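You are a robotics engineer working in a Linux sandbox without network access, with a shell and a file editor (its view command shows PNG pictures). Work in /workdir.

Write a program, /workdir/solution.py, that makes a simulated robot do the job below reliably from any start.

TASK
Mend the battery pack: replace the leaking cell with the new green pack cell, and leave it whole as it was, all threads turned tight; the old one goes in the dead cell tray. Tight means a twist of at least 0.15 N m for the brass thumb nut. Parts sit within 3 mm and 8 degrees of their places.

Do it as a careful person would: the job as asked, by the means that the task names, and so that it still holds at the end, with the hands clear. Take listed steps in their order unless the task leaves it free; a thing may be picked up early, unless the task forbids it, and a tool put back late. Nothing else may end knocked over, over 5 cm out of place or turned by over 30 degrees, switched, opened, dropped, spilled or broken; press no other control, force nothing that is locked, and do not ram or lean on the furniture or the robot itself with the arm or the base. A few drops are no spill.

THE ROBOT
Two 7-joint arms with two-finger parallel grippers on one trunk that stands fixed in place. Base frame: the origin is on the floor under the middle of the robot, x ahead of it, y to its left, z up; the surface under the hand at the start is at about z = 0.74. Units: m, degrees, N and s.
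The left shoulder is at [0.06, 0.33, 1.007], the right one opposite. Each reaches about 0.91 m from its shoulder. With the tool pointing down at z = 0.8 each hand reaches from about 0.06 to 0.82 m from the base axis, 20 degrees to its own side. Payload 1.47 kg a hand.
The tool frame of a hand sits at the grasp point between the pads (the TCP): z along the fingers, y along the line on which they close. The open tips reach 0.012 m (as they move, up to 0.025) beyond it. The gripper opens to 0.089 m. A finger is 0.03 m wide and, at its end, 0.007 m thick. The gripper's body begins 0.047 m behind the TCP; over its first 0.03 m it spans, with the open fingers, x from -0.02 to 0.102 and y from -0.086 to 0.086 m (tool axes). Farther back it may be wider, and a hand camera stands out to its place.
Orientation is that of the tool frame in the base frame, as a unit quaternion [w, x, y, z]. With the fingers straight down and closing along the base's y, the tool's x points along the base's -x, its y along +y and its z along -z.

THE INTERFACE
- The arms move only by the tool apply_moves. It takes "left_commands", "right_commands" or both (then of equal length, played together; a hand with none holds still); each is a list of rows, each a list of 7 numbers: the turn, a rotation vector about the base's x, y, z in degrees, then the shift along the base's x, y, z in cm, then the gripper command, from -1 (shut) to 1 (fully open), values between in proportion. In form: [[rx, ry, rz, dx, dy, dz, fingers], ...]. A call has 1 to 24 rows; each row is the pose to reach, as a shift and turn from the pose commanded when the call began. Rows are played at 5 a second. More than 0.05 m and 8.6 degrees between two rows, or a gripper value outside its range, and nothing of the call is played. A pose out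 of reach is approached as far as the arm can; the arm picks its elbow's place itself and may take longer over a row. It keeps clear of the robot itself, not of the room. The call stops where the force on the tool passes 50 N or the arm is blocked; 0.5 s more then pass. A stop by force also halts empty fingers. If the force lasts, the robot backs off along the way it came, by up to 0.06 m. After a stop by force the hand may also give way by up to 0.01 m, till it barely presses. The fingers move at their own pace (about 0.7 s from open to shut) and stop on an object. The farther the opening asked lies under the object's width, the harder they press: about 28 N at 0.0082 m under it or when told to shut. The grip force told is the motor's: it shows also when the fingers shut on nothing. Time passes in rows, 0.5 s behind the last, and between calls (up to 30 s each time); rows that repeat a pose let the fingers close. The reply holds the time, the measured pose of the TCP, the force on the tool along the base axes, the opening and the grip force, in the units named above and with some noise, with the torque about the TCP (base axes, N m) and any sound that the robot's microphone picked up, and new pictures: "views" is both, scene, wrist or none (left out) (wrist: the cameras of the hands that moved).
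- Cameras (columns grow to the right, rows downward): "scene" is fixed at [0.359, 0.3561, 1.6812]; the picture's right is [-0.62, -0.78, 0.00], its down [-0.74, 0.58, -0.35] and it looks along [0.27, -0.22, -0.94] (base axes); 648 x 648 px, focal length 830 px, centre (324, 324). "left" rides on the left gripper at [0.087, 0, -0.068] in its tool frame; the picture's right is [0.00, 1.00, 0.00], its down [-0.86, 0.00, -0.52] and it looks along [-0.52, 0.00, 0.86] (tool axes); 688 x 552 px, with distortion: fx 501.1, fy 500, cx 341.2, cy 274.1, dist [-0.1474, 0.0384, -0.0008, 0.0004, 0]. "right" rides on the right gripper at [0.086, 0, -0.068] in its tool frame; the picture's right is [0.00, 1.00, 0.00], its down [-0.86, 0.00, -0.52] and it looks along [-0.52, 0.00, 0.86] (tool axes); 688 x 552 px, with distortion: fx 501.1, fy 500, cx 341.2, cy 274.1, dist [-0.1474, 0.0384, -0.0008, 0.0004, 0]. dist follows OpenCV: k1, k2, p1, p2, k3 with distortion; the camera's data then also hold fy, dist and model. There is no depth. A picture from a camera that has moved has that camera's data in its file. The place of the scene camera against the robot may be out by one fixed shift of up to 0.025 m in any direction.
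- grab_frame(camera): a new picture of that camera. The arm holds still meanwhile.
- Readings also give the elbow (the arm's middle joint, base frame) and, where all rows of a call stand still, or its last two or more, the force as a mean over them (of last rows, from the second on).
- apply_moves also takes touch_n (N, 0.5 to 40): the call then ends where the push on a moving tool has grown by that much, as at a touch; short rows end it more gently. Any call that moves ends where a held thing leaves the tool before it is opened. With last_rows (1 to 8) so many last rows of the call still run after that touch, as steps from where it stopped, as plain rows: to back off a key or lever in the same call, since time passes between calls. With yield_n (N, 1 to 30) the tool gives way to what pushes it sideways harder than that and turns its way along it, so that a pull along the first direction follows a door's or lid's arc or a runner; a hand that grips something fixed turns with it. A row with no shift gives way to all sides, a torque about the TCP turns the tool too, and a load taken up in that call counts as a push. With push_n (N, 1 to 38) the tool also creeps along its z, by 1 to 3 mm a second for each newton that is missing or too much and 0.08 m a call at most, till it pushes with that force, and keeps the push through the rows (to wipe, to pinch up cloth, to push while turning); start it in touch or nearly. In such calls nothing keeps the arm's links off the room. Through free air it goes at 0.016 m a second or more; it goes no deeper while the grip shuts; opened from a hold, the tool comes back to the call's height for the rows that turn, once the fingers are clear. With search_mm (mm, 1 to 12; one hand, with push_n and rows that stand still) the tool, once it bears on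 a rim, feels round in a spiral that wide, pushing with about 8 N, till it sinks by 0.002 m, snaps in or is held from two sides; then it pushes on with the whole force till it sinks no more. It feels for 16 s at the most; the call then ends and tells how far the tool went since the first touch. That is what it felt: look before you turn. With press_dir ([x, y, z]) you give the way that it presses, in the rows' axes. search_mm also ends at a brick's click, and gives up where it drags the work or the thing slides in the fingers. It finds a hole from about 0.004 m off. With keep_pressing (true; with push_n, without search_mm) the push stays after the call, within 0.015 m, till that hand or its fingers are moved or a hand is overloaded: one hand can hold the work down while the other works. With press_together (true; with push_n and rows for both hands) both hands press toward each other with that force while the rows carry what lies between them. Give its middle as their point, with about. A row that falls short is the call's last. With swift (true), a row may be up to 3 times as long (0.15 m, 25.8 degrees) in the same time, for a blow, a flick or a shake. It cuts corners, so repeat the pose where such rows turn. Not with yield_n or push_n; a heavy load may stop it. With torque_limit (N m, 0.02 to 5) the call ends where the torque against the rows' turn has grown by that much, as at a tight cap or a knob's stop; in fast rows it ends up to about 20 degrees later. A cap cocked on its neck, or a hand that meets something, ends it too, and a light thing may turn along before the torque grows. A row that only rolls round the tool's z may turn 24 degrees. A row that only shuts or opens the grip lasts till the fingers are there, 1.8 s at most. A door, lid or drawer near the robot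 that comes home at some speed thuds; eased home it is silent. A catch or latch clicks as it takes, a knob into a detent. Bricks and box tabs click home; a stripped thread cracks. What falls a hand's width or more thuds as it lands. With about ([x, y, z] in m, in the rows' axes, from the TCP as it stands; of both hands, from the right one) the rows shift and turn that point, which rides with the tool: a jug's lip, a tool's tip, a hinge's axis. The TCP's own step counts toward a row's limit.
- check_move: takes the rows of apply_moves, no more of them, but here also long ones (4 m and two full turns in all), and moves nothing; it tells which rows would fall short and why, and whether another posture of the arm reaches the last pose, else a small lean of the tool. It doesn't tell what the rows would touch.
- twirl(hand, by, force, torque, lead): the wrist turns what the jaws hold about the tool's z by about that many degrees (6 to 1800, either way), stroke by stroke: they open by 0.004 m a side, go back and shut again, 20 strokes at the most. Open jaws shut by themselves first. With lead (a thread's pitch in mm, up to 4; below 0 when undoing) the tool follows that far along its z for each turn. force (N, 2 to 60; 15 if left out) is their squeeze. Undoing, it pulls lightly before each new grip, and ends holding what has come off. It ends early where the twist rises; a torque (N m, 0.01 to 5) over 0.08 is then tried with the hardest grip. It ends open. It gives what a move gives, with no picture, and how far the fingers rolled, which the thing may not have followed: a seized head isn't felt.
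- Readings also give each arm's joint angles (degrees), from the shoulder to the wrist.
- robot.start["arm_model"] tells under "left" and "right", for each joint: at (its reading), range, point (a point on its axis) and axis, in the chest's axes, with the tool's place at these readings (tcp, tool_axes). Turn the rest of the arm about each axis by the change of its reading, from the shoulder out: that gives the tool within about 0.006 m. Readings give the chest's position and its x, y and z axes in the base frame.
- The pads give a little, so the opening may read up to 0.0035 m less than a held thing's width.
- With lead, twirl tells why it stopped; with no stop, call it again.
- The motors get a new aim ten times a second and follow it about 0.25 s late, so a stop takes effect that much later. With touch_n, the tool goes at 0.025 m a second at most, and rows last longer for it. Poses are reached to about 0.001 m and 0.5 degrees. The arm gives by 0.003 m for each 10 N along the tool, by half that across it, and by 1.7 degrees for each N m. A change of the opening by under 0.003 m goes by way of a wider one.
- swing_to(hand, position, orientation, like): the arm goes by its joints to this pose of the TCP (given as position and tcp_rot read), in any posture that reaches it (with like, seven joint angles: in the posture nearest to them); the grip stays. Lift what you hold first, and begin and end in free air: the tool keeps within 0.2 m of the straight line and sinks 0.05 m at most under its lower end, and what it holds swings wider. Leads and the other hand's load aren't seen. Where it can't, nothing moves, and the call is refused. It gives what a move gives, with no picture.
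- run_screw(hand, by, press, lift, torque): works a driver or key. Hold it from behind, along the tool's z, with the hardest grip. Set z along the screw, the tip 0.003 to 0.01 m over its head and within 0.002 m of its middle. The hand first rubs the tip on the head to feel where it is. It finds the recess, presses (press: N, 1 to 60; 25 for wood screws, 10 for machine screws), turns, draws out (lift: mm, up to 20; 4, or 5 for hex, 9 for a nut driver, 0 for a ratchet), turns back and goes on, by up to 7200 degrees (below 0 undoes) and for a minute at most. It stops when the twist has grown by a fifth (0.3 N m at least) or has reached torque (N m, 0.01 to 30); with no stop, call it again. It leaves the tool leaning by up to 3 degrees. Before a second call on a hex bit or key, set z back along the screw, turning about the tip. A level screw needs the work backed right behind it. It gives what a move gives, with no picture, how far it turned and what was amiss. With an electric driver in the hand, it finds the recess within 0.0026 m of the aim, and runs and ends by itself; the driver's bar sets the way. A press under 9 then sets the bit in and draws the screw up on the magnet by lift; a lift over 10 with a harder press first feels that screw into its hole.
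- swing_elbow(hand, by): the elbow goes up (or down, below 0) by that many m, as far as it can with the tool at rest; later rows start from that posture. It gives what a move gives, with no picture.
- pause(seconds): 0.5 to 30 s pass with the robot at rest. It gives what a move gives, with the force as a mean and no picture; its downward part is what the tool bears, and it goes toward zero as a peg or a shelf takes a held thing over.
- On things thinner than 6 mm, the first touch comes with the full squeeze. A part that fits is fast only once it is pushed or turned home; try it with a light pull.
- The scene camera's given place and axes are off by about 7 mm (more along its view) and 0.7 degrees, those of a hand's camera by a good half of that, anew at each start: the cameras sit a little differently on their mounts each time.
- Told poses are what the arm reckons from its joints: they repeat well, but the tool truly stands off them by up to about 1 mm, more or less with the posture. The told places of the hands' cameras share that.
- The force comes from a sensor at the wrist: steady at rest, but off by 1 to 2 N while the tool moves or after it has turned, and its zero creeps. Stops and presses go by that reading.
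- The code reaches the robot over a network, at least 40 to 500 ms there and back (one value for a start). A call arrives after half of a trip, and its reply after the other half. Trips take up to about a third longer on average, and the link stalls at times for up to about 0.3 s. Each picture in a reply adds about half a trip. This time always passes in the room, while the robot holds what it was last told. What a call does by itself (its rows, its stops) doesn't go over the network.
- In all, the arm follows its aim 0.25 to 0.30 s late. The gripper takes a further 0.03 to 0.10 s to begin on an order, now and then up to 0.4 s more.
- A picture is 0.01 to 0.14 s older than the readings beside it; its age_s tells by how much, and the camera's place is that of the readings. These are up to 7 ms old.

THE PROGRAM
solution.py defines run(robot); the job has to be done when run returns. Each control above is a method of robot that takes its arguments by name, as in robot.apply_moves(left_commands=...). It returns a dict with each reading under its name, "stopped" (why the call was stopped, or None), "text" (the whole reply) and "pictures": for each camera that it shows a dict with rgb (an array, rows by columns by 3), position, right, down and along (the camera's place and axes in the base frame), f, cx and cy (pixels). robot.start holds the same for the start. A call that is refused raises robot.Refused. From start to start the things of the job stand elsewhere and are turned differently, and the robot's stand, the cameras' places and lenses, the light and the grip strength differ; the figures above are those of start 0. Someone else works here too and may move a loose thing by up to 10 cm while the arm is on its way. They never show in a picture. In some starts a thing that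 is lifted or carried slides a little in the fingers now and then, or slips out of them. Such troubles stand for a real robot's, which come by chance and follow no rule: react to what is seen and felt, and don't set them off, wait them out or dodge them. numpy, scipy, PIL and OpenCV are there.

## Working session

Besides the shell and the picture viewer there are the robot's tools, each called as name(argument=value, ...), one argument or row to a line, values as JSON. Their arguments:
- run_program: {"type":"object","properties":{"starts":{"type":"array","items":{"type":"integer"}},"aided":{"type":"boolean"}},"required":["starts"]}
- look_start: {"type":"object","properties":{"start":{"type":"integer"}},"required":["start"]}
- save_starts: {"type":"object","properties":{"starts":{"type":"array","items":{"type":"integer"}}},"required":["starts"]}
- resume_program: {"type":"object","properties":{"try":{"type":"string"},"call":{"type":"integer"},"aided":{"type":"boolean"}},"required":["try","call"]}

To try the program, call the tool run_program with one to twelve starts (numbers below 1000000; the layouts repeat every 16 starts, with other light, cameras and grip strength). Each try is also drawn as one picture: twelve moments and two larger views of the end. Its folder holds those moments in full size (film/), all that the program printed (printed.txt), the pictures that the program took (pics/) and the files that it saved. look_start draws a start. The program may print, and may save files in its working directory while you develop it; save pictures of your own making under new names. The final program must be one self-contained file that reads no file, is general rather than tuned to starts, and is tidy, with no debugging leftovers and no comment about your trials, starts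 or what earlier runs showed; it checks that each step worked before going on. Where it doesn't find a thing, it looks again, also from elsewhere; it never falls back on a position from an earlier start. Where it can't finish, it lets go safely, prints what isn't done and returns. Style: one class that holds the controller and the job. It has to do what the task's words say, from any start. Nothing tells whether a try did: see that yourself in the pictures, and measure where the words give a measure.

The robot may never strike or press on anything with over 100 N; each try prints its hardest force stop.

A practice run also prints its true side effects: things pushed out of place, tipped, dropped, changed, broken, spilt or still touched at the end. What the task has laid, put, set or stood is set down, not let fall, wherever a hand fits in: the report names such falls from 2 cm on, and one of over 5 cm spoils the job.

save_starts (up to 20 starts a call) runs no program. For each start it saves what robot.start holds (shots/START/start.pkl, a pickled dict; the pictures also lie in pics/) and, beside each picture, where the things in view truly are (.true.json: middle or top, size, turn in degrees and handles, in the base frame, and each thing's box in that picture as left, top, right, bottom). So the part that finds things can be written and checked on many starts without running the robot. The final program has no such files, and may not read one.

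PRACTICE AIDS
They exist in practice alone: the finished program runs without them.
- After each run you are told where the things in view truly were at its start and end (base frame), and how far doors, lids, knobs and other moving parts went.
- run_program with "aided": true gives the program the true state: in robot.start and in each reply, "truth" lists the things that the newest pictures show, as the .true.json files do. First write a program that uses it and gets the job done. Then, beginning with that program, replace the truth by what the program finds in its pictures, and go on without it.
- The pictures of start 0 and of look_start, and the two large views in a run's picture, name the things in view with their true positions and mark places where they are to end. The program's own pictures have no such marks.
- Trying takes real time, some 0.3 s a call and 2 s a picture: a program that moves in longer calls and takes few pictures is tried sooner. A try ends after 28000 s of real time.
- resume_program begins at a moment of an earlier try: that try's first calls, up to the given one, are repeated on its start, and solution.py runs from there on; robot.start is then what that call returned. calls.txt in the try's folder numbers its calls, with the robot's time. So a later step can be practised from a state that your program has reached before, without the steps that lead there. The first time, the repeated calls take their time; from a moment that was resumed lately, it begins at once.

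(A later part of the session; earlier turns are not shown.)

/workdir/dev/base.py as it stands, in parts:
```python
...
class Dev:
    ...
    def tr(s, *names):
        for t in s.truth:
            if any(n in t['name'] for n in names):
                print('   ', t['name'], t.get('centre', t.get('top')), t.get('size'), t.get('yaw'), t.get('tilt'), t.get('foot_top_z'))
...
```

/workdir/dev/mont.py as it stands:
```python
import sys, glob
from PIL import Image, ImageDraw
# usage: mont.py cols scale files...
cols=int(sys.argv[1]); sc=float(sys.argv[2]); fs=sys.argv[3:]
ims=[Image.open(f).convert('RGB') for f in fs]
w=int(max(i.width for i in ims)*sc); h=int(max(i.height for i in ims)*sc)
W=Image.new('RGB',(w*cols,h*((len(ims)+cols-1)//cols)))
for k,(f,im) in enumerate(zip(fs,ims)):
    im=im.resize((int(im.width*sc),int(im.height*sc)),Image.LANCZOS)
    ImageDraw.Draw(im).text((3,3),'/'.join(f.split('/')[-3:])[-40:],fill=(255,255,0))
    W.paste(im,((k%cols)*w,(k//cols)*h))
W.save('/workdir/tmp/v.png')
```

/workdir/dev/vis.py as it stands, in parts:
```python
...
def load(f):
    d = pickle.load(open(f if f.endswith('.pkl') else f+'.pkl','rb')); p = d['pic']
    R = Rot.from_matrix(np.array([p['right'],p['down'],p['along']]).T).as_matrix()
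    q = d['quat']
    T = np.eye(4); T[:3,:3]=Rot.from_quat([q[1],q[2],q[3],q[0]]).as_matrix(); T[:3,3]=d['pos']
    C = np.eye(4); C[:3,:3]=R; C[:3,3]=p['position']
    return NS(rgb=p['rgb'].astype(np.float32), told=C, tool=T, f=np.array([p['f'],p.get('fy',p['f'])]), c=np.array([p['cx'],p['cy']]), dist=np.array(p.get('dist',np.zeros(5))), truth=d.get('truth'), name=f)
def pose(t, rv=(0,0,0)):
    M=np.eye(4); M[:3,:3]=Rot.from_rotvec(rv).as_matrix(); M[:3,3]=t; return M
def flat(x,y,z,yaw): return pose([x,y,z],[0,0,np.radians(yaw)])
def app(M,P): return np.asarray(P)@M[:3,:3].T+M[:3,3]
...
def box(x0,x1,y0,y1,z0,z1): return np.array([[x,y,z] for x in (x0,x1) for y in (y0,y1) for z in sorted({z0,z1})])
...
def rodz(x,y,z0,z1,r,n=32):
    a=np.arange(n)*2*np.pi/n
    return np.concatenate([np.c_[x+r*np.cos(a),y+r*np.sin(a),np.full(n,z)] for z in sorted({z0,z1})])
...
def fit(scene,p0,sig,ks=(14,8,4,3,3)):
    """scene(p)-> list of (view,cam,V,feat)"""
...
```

```bash
cd /workdir; ls shots/0 shots/0/pics; python - <<'E'
import pickle,cv2,numpy as np
ims=[]
for s in range(16):
    st=pickle.load(open(f'/workdir/shots/{s}/start.pkl','rb'))
    im=cv2.resize(st['pictures']['scene']['rgb'],None,fx=.62,fy=.62,interpolation=cv2.INTER_AREA)
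    cv2.putText(im,str(s),(5,20),0,.7,(255,0,255),2); ims.append(im)
    print(s,st['left_position'],st['right_position'],st['chest position'],st['left_tcp_rot'])
cv2.imwrite('/workdir/tmp/v.png',np.vstack([np.hstack(ims[i*4:i*4+4]) for i in range(4)])[:,:,::-1])
E
```

```text
shots/0:
pics
start.pkl

shots/0/pics:
000_left.json
000_left.png
000_left.true.json
000_right.json
000_right.png
000_right.true.json
000_scene.json
000_scene.png
000_scene.true.json
0 [0.3523, 0.4015, 1.1068] [0.5057, 0.004, 0.9987] [-0.0003, -0.0, 1.0071] [0.0, 0.001, 1.0, 0.001]
1 [0.4032, 0.3373, 1.0571] [0.4625, -0.0139, 1.1025] [-0.0001, 0.0, 1.007] [0.0, 0.001, 1.0, 0.0]
2 [0.3596, 0.395, 1.1071] [0.3899, 0.0322, 1.055] [-0.0, 0.0001, 1.007] [0.0, 0.0, 1.0, 0.0]
3 [0.4652, 0.3396, 1.1065] [0.4481, -0.1165, 1.0146] [-0.0001, -0.0002, 1.0071] [0.0, 0.0, 1.0, 0.0]
4 [0.3238, 0.4558, 0.9975] [0.3908, 0.0261, 1.0667] [-0.0, -0.0002, 1.007] [0.0, 0.001, 1.0, 0.0]
5 [0.3705, 0.3742, 1.1074] [0.3908, -0.0259, 1.0795] [-0.0, 0.0, 1.0069] [0.001, 0.0, 1.0, 0.001]
6 [0.4116, 0.4913, 1.0848] [0.5081, 0.0011, 1.0166] [0.0, -0.0001, 1.0071] [0.0, 0.0, 1.0, 0.0]
7 [0.5148, 0.4126, 1.0335] [0.3902, -0.0385, 1.067] [0.0001, -0.0, 1.007] [0.0, -0.001, 1.0, 0.001]
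8 [0.4541, 0.4575, 1.0932] [0.461, -0.0377, 0.9984] [0.0, -0.0, 1.0071] [0.001, 0.001, 1.0, 0.0]
9 [0.3703, 0.3842, 1.1072] [0.5069, 0.0126, 1.0407] [-0.0001, 0.0001, 1.0071] [0.002, -0.003, 1.0, -0.002]
10 [0.3876, 0.351, 1.0505] [0.3876, -0.0555, 1.0757] [-0.0001, 0.0001, 1.0068] [0.0, -0.001, 1.0, 0.0]
11 [0.4113, 0.44, 1.0987] [0.4604, -0.0529, 1.0081] [-0.0002, -0.0001, 1.007] [0.0, 0.0, 1.0, 0.0]
12 [0.4658, 0.3949, 1.0009] [0.4534, -0.0942, 1.038] [-0.0, -0.0003, 1.007] [0.001, 0.0, 1.0, -0.001]
13 [0.4183, 0.3406, 1.018] [0.3779, -0.1033, 1.0843] [-0.0002, -0.0, 1.007] [0.0, -0.001, 1.0, 0.0]
14 [0.3704, 0.4735, 1.0917] [0.4555, 0.0831, 1.0026] [-0.0, -0.0001, 1.0069] [0.0, 0.0, 1.0, 0.0]
15 [0.4142, 0.3392, 1.1069] [0.3907, -0.0283, 1.072] [0.0001, -0.0, 1.0071] [0.0, -0.001, 1.0, 0.0]
```

View /workdir/tmp/v.png

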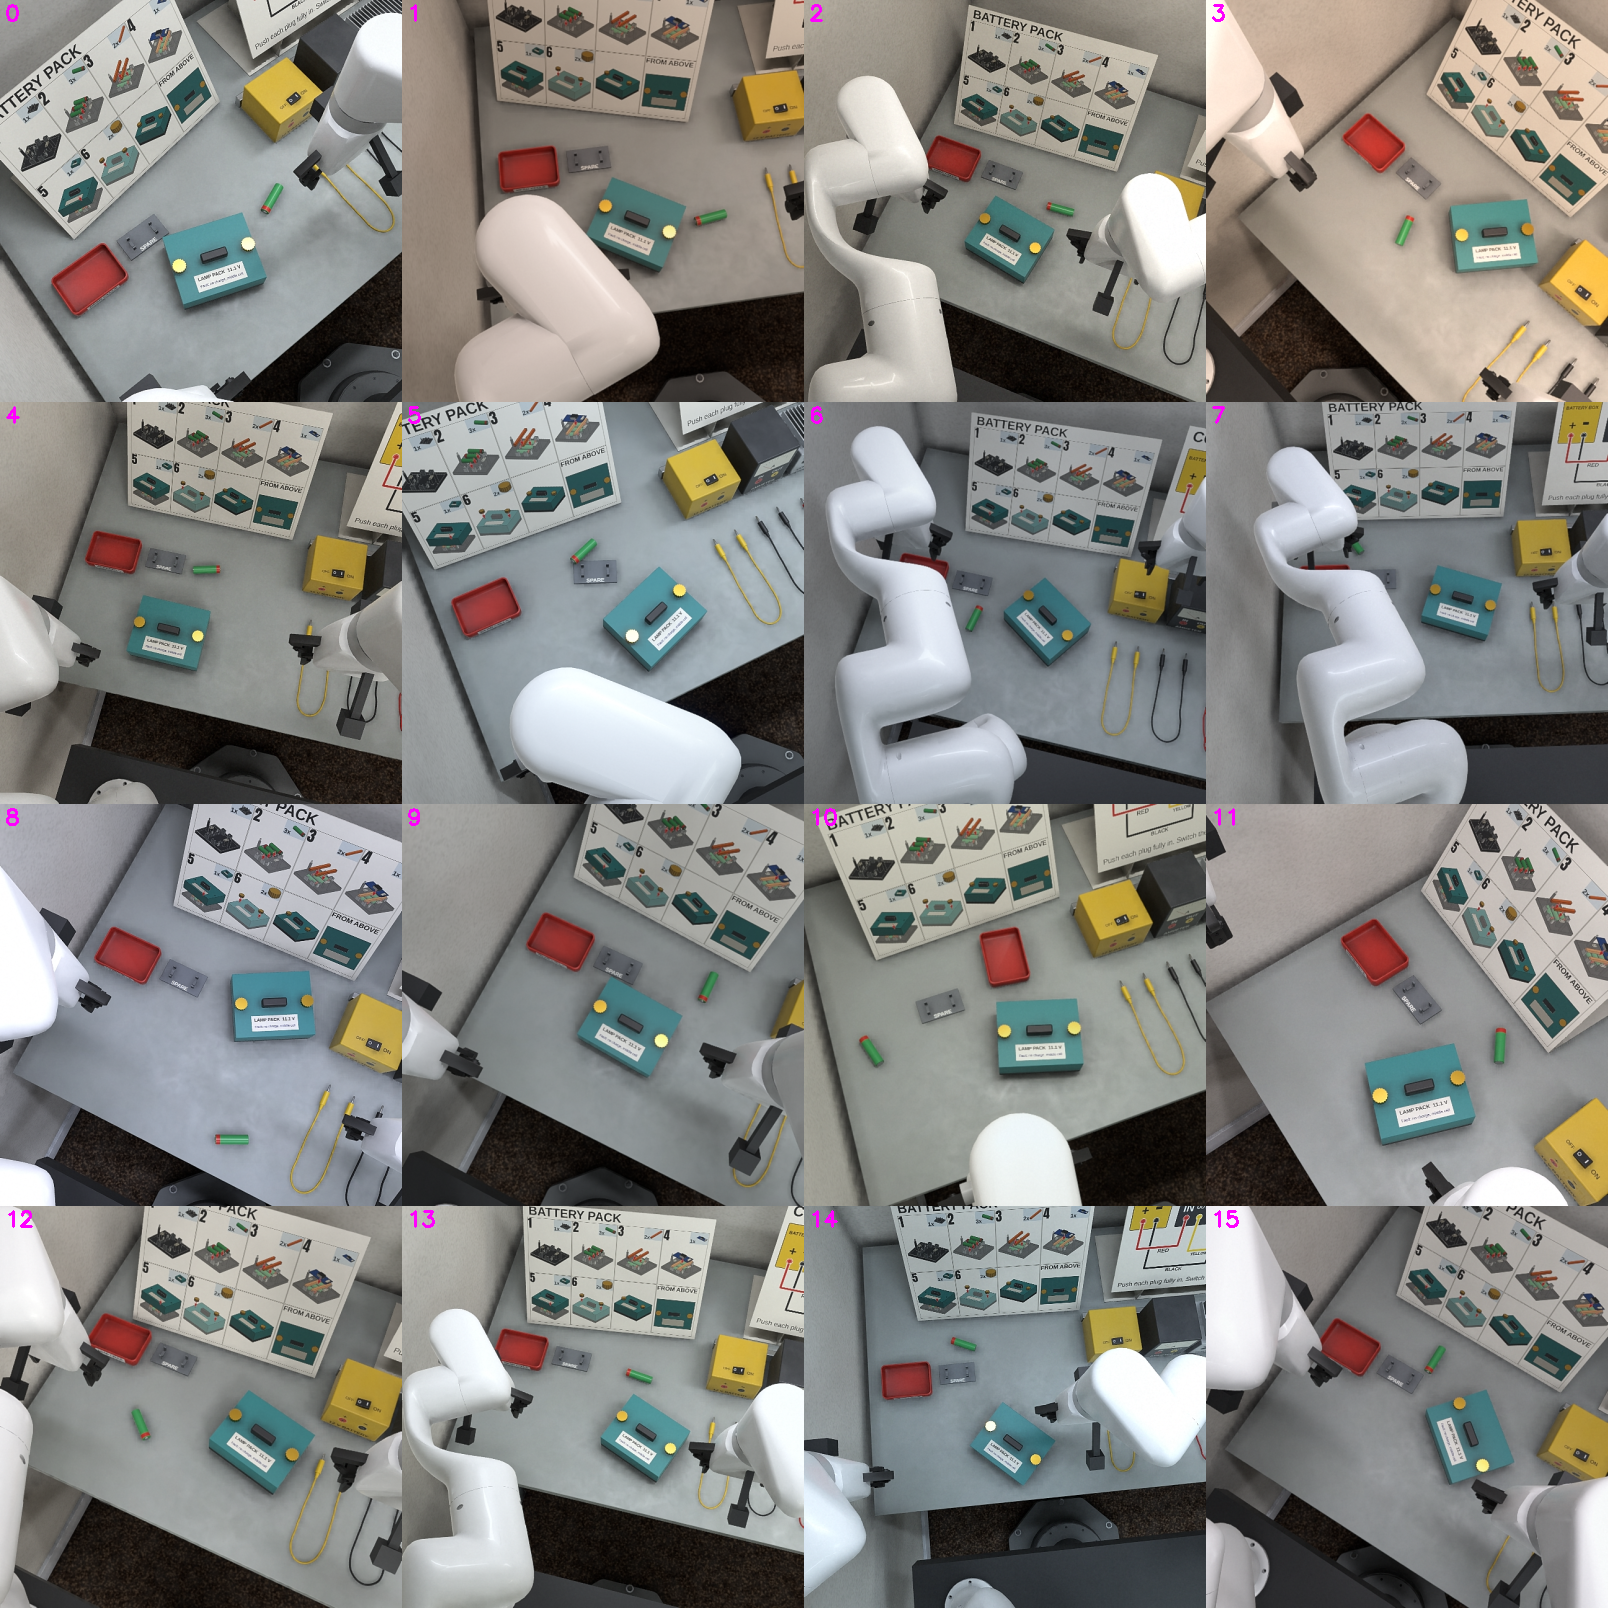

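```bash
cd /workdir; python - <<'E'
import pickle,numpy as np,json,glob
st=pickle.load(open('shots/0/start.pkl','rb'))
m=st['arm_model']['left']
print(type(m), m.keys() if isinstance(m,dict) else '')
print(json.dumps(m)[:1500])
print({k:(v if k!='rgb' else v.shape) for k,v in st['pictures']['left'].items()})
for s in range(16):
    T={}
    for f in glob.glob(f'shots/{s}/pics/*.true.json'):
        d=json.load(open(f)); d=d['things'] if isinstance(d,dict) else d
        for t in d:
            if 'centre' in t: T.setdefault(t['name'],t)
    g=lambda n: (T[n]['centre'][:2],T[n].get('yaw')) if n in T else None
    print(s,'pack',g('battery pack cover'),'cell',g('green pack cell'),'tray',g('dead cell tray'),'leaf',g('battery pack leaflet'),'box',g('battery box'))
print(T.get('battery pack leaflet'))
E
python dev/mont.py 4 0.55 runs/013_start3/{sv0,sv1,sv2,sv3,cal0,cal1,cal2,sc}.png
```

```text
<class 'dict'> dict_keys(['at', 'range', 'point', 'axis', 'slides', 'tcp', 'tool_axes'])
{"at": [-42.77, -36.52, 19.31, 124.02, 11.26, 90.81, 153.0], "range": [[-175.0, 175.0], [-116.0, 118.0], [-175.0, 175.0], [-3.0, 181.0], [-175.0, 175.0], [-95.0, 178.0], [-175.0, 175.0]], "point": [[0.06, 0.33, 0.0], [0.06, 0.33, 0.0], [-0.068, 0.2116, 0.2355], [-0.027, 0.2259, 0.265], [0.2843, 0.3665, 0.3464], [0.2843, 0.3665, 0.3464], [0.3522, 0.401, 0.2495]], "axis": [[0.0, 0.0, -1.0], [-0.679, 0.7341, 0.0], [0.4369, 0.4041, -0.8036], [-0.4458, 0.8733, 0.1968], [-0.892, -0.4518, -0.016], [-0.4518, 0.8921, 0.0016], [-0.0008, -0.0023, 1.0]], "slides": [false, false, false, false, false, false, false], "tcp": [0.3523, 0.4014, 0.0997], "tool_axes": [[-1.0, 0.0024, -0.0008], [0.0024, 1.0, 0.0023], [0.0008, 0.0023, -1.0]]}
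{'position': array([0.2667, 0.4017, 1.1747]), 'right': array([0.0045, 1.    , 0.0019]), 'down': array([ 0.8558, -0.0048,  0.5173]), 'along': array([ 5.173e-01, -8.000e-04, -8.558e-01]), 'f': 501.1, 'cx': 341.2, 'cy': 274.1, 'fy': 500.0, 'dist': array([-0.1474,  0.0384, -0.0008,  0.0004,  0.    ]), 'model': 'radial', 'age_s': 0.084, 'rgb': (552, 688, 3)}
0 pack ([0.539, 0.198], -110.0) cell ([0.57, 0.024], -68.0) tray None leaf None box ([0.716, -0.12], -90.0)
1 pack ([0.553, 0.197], -121.0) cell ([0.554, 0.044], -82.0) tray ([0.706, 0.395], -90.0) leaf None box None
2 pack ([0.459, 0.239], -100.0) cell ([0.581, 0.16], -85.0) tray ([0.606, 0.445], -90.0) leaf None box ([0.666, -0.07], -90.0)
3 pack ([0.666, 0.07], -42.0) cell ([0.56, 0.21], -159.0) tray None leaf None box ([0.716, -0.12], -90.0)
4 pack ([0.437, 0.313], -91.0) cell ([0.613, 0.268], 105.0) tray ([0.606, 0.495], -90.0) leaf None box ([0.666, -0.02], -90.0)
5 pack ([0.536, 0.157], -71.0) cell ([0.734, 0.218], -68.0) tray None leaf None box None
6 pack ([0.446, 0.224], -126.0) cell ([0.425, 0.392], 170.0) tray None leaf None box ([0.566, 0.03], -90.0)
7 pack ([0.488, 0.126], -109.0) cell ([0.662, 0.376], -146.0) tray ([0.556, 0.445], -90.0) leaf None box ([0.616, -0.07], -90.0)
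8 pack ([0.632, 0.18], -61.0) cell ([0.363, 0.14], -64.0) tray None leaf None box ([0.666, -0.02], -90.0)
9 pack ([0.553, 0.193], -94.0) cell ([0.7, 0.086], -1.0) tray None leaf None box ([0.716, -0.12], -90.0)
10 pack ([0.63, 0.212], -107.0) cell ([0.718, 0.523], -163.0) tray None leaf None box None
11 pack ([0.555, 0.164], -22.0) cell ([0.731, 0.157], -133.0) tray None leaf None box ([0.716, -0.07], -90.0)
12 pack ([0.556, 0.08], -103.0) cell ([0.499, 0.313], 48.0) tray ([0.656, 0.445], -90.0) leaf None box None
13 pack ([0.498, 0.053], -112.0) cell ([0.656, 0.1], -98.0) tray ([0.656, 0.395], -90.0) leaf None box None
14 pack ([0.423, 0.2], -132.0) cell ([0.689, 0.297], -114.0) tray None leaf None box ([0.666, -0.07], -90.0)
15 pack ([0.515, 0.077], -130.0) cell ([0.631, 0.222], 1.0) tray ([0.556, 0.395], -90.0) leaf None box ([0.616, -0.12], -90.0)
None
```

View /workdir/tmp/v.png

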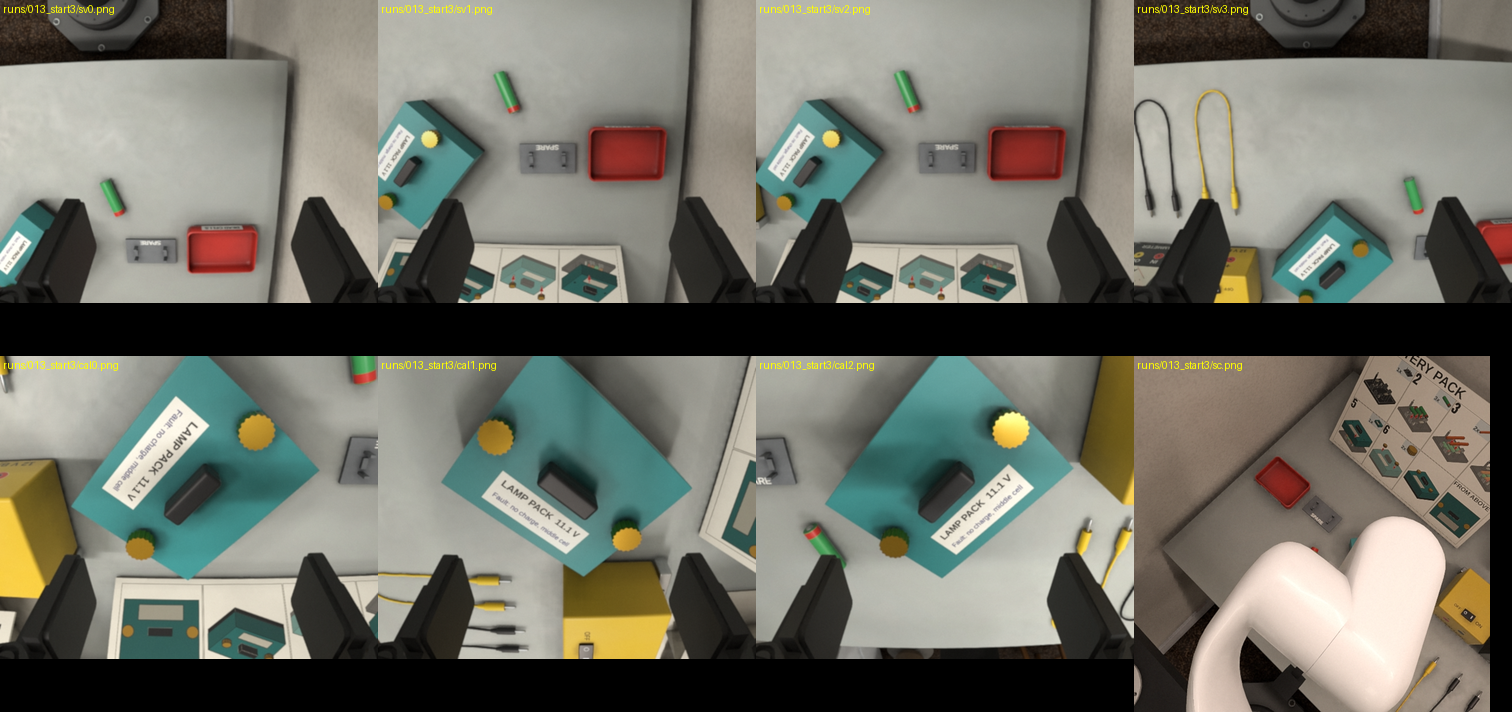

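```bash
cd /workdir; cat > dev/geo3.py <<'E'
import sys; sys.path.insert(0,'/workdir/dev')
from vis import *
R='/workdir/runs/'
def rbox(hx,hy,r,z0,z1):
    a=np.linspace(0,np.pi/2,5); P=[]
    for sx in (1,-1):
        for sy in (1,-1):
            P+=[[sx*(hx-r+r*np.cos(t)),sy*(hy-r+r*np.sin(t)),z] for t in a for z in (z0,z1)]
    return np.array(P)
for s in (1,2,3,4):
    V=[load(R+f'013_start{s}/'+n) for n in ('cal0','cal1','cal2','sv0','sv1','sv3')]
    T={t['name']:t for v in V for t in v.truth if 'centre' in t}
    c=T['battery pack cover']; tr=T['dead cell tray']
    def scene(p):
        out=[]
        for v in V:
            cam=v.told@pose([p.mx,p.my,p.mz],[p.ra,p.rb,p.rc]); M=flat(p.x,p.y,0.74,p.a)
            add=lambda P,f,M=M: out.append((v,cam,app(M,P),f))
            add(box(-.077,.077,-.064,.064,.016,.062),'teal')
            add(box(p.l0,p.l1,p.l2,p.l3,.062,.062),'light')
            add(rbox(p.hx,p.hy,.003,.062,p.hz),'dark')
            for k in (1,-1): add(rodz(k*p.nx,0,.062,p.nz,p.nr),'orange')
            if 'sv' in v.name: add(rbox(p.tx,p.ty,.012,0,p.tz),'red',flat(p.x2,p.y2,.74,p.a2))
        return out
    p0=dict(mx=0,my=0,mz=0,ra=0,rb=0,rc=0,x=c['centre'][0],y=c['centre'][1],a=c['yaw'],l0=-.045,l1=.045,l2=-.054,l3=-.022,hx=.022,hy=.008,hz=.082,nx=.064,nz=.077,nr=.0115,tx=.06,ty=.0425,tz=.025,x2=tr['centre'][0],y2=tr['centre'][1],a2=tr['yaw'])
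    sig=dict(mx=.004,my=.004,mz=.004,ra=.01,rb=.01,rc=.01,x=.003,y=.003,a=2,x2=.003,y2=.003,a2=2,l0=.005,l1=.005,l2=.005,l3=.005)
    p,r=fit(scene,p0,sig,(20,14,8))
    p,r=fit(scene,vars(p),dict(sig,hx=.002,hy=.002,hz=.002,nx=.002,nz=.002,nr=.002,tx=.002,ty=.002,tz=.002),(6,4,3))
    print({k:round(float(v),4) for k,v in vars(p).items()}, c['centre'],c['yaw'],tr['centre'])
E
python dev/geo3.py; python - <<'E'
import cv2,numpy as np
a=cv2.imread('/workdir/runs/012_start0/ne1.png'); b=cv2.imread('/workdir/runs/012_start0/ne3.png')
f=lambda im:cv2.resize(((im[20:440,110:580]/255.)**0.6*255).astype(np.uint8),None,fx=1.7,fy=1.7,interpolation=cv2.INTER_CUBIC)
cv2.imwrite('/workdir/tmp/v.png',np.hstack([f(a),f(b)]))
E
```

```text
n 2236 med 0.45 in1 0.75
n 2166 med 0.26 in1 0.9
{'mx': -0.0005, 'my': 0.0052, 'mz': 0.0047, 'ra': 0.0058, 'rb': 0.0053, 'rc': -0.0074, 'x': 0.553, 'y': 0.1961, 'a': -120.8286, 'l0': -0.0452, 'l1': 0.0452, 'l2': -0.0532, 'l3': -0.023, 'hx': 0.0238, 'hy': 0.0076, 'hz': 0.0801, 'nx': 0.0641, 'nz': 0.0773, 'nr': 0.0116, 'tx': 0.0596, 'ty': 0.0391, 'tz': 0.0282, 'x2': 0.7072, 'y2': 0.3932, 'a2': -89.98} [0.553, 0.197, 0.789] -121.0 [0.706, 0.395, 0.752]
n 2334 med 0.39 in1 0.75
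n 2201 med 0.24 in1 0.9
{'mx': -0.0006, 'my': 0.0035, 'mz': 0.0046, 'ra': 0.0005, 'rb': -0.0036, 'rc': -0.0069, 'x': 0.4606, 'y': 0.239, 'a': -100.119, 'l0': -0.0452, 'l1': 0.0451, 'l2': -0.0531, 'l3': -0.023, 'hx': 0.0237, 'hy': 0.0076, 'hz': 0.0804, 'nx': 0.064, 'nz': 0.0773, 'nr': 0.0116, 'tx': 0.0586, 'ty': 0.0424, 'tz': 0.0251, 'x2': 0.6076, 'y2': 0.4459, 'a2': -89.9917} [0.459, 0.239, 0.789] -100.0 [0.606, 0.445, 0.752]
n 2066 med 0.44 in1 0.76
n 1974 med 0.31 in1 0.89
{'mx': -0.0022, 'my': 0.0018, 'mz': -0.0031, 'ra': 0.0014, 'rb': -0.001, 'rc': 0.0045, 'x': 0.6654, 'y': 0.0698, 'a': -41.515, 'l0': -0.0452, 'l1': 0.0454, 'l2': -0.0532, 'l3': -0.0229, 'hx': 0.0234, 'hy': 0.0073, 'hz': 0.081, 'nx': 0.0641, 'nz': 0.0773, 'nr': 0.0115, 'tx': 0.0603, 'ty': 0.041, 'tz': 0.0244, 'x2': 0.6559, 'y2': 0.3943, 'a2': -89.7584} [0.666, 0.07, 0.789] -42.0 [0.656, 0.395, 0.752]
n 1885 med 0.24 in1 0.83
n 1800 med 0.17 in1 0.94
{'mx': 0.0026, 'my': 0.0021, 'mz': -0.0033, 'ra': 0.0009, 'rb': -0.0078, 'rc': 0.0067, 'x': 0.4383, 'y': 0.3117, 'a': -91.2277, 'l0': -0.0452, 'l1': 0.0452, 'l2': -0.0532, 'l3': -0.023, 'hx': 0.0238, 'hy': 0.0077, 'hz': 0.08, 'nx': 0.0641, 'nz': 0.0773, 'nr': 0.0116, 'tx': 0.0588, 'ty': 0.0423, 'tz': 0.0255, 'x2': 0.6069, 'y2': 0.4941, 'a2': -89.9568} [0.437, 0.313, 0.789] -91.0 [0.606, 0.495, 0.752]
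```

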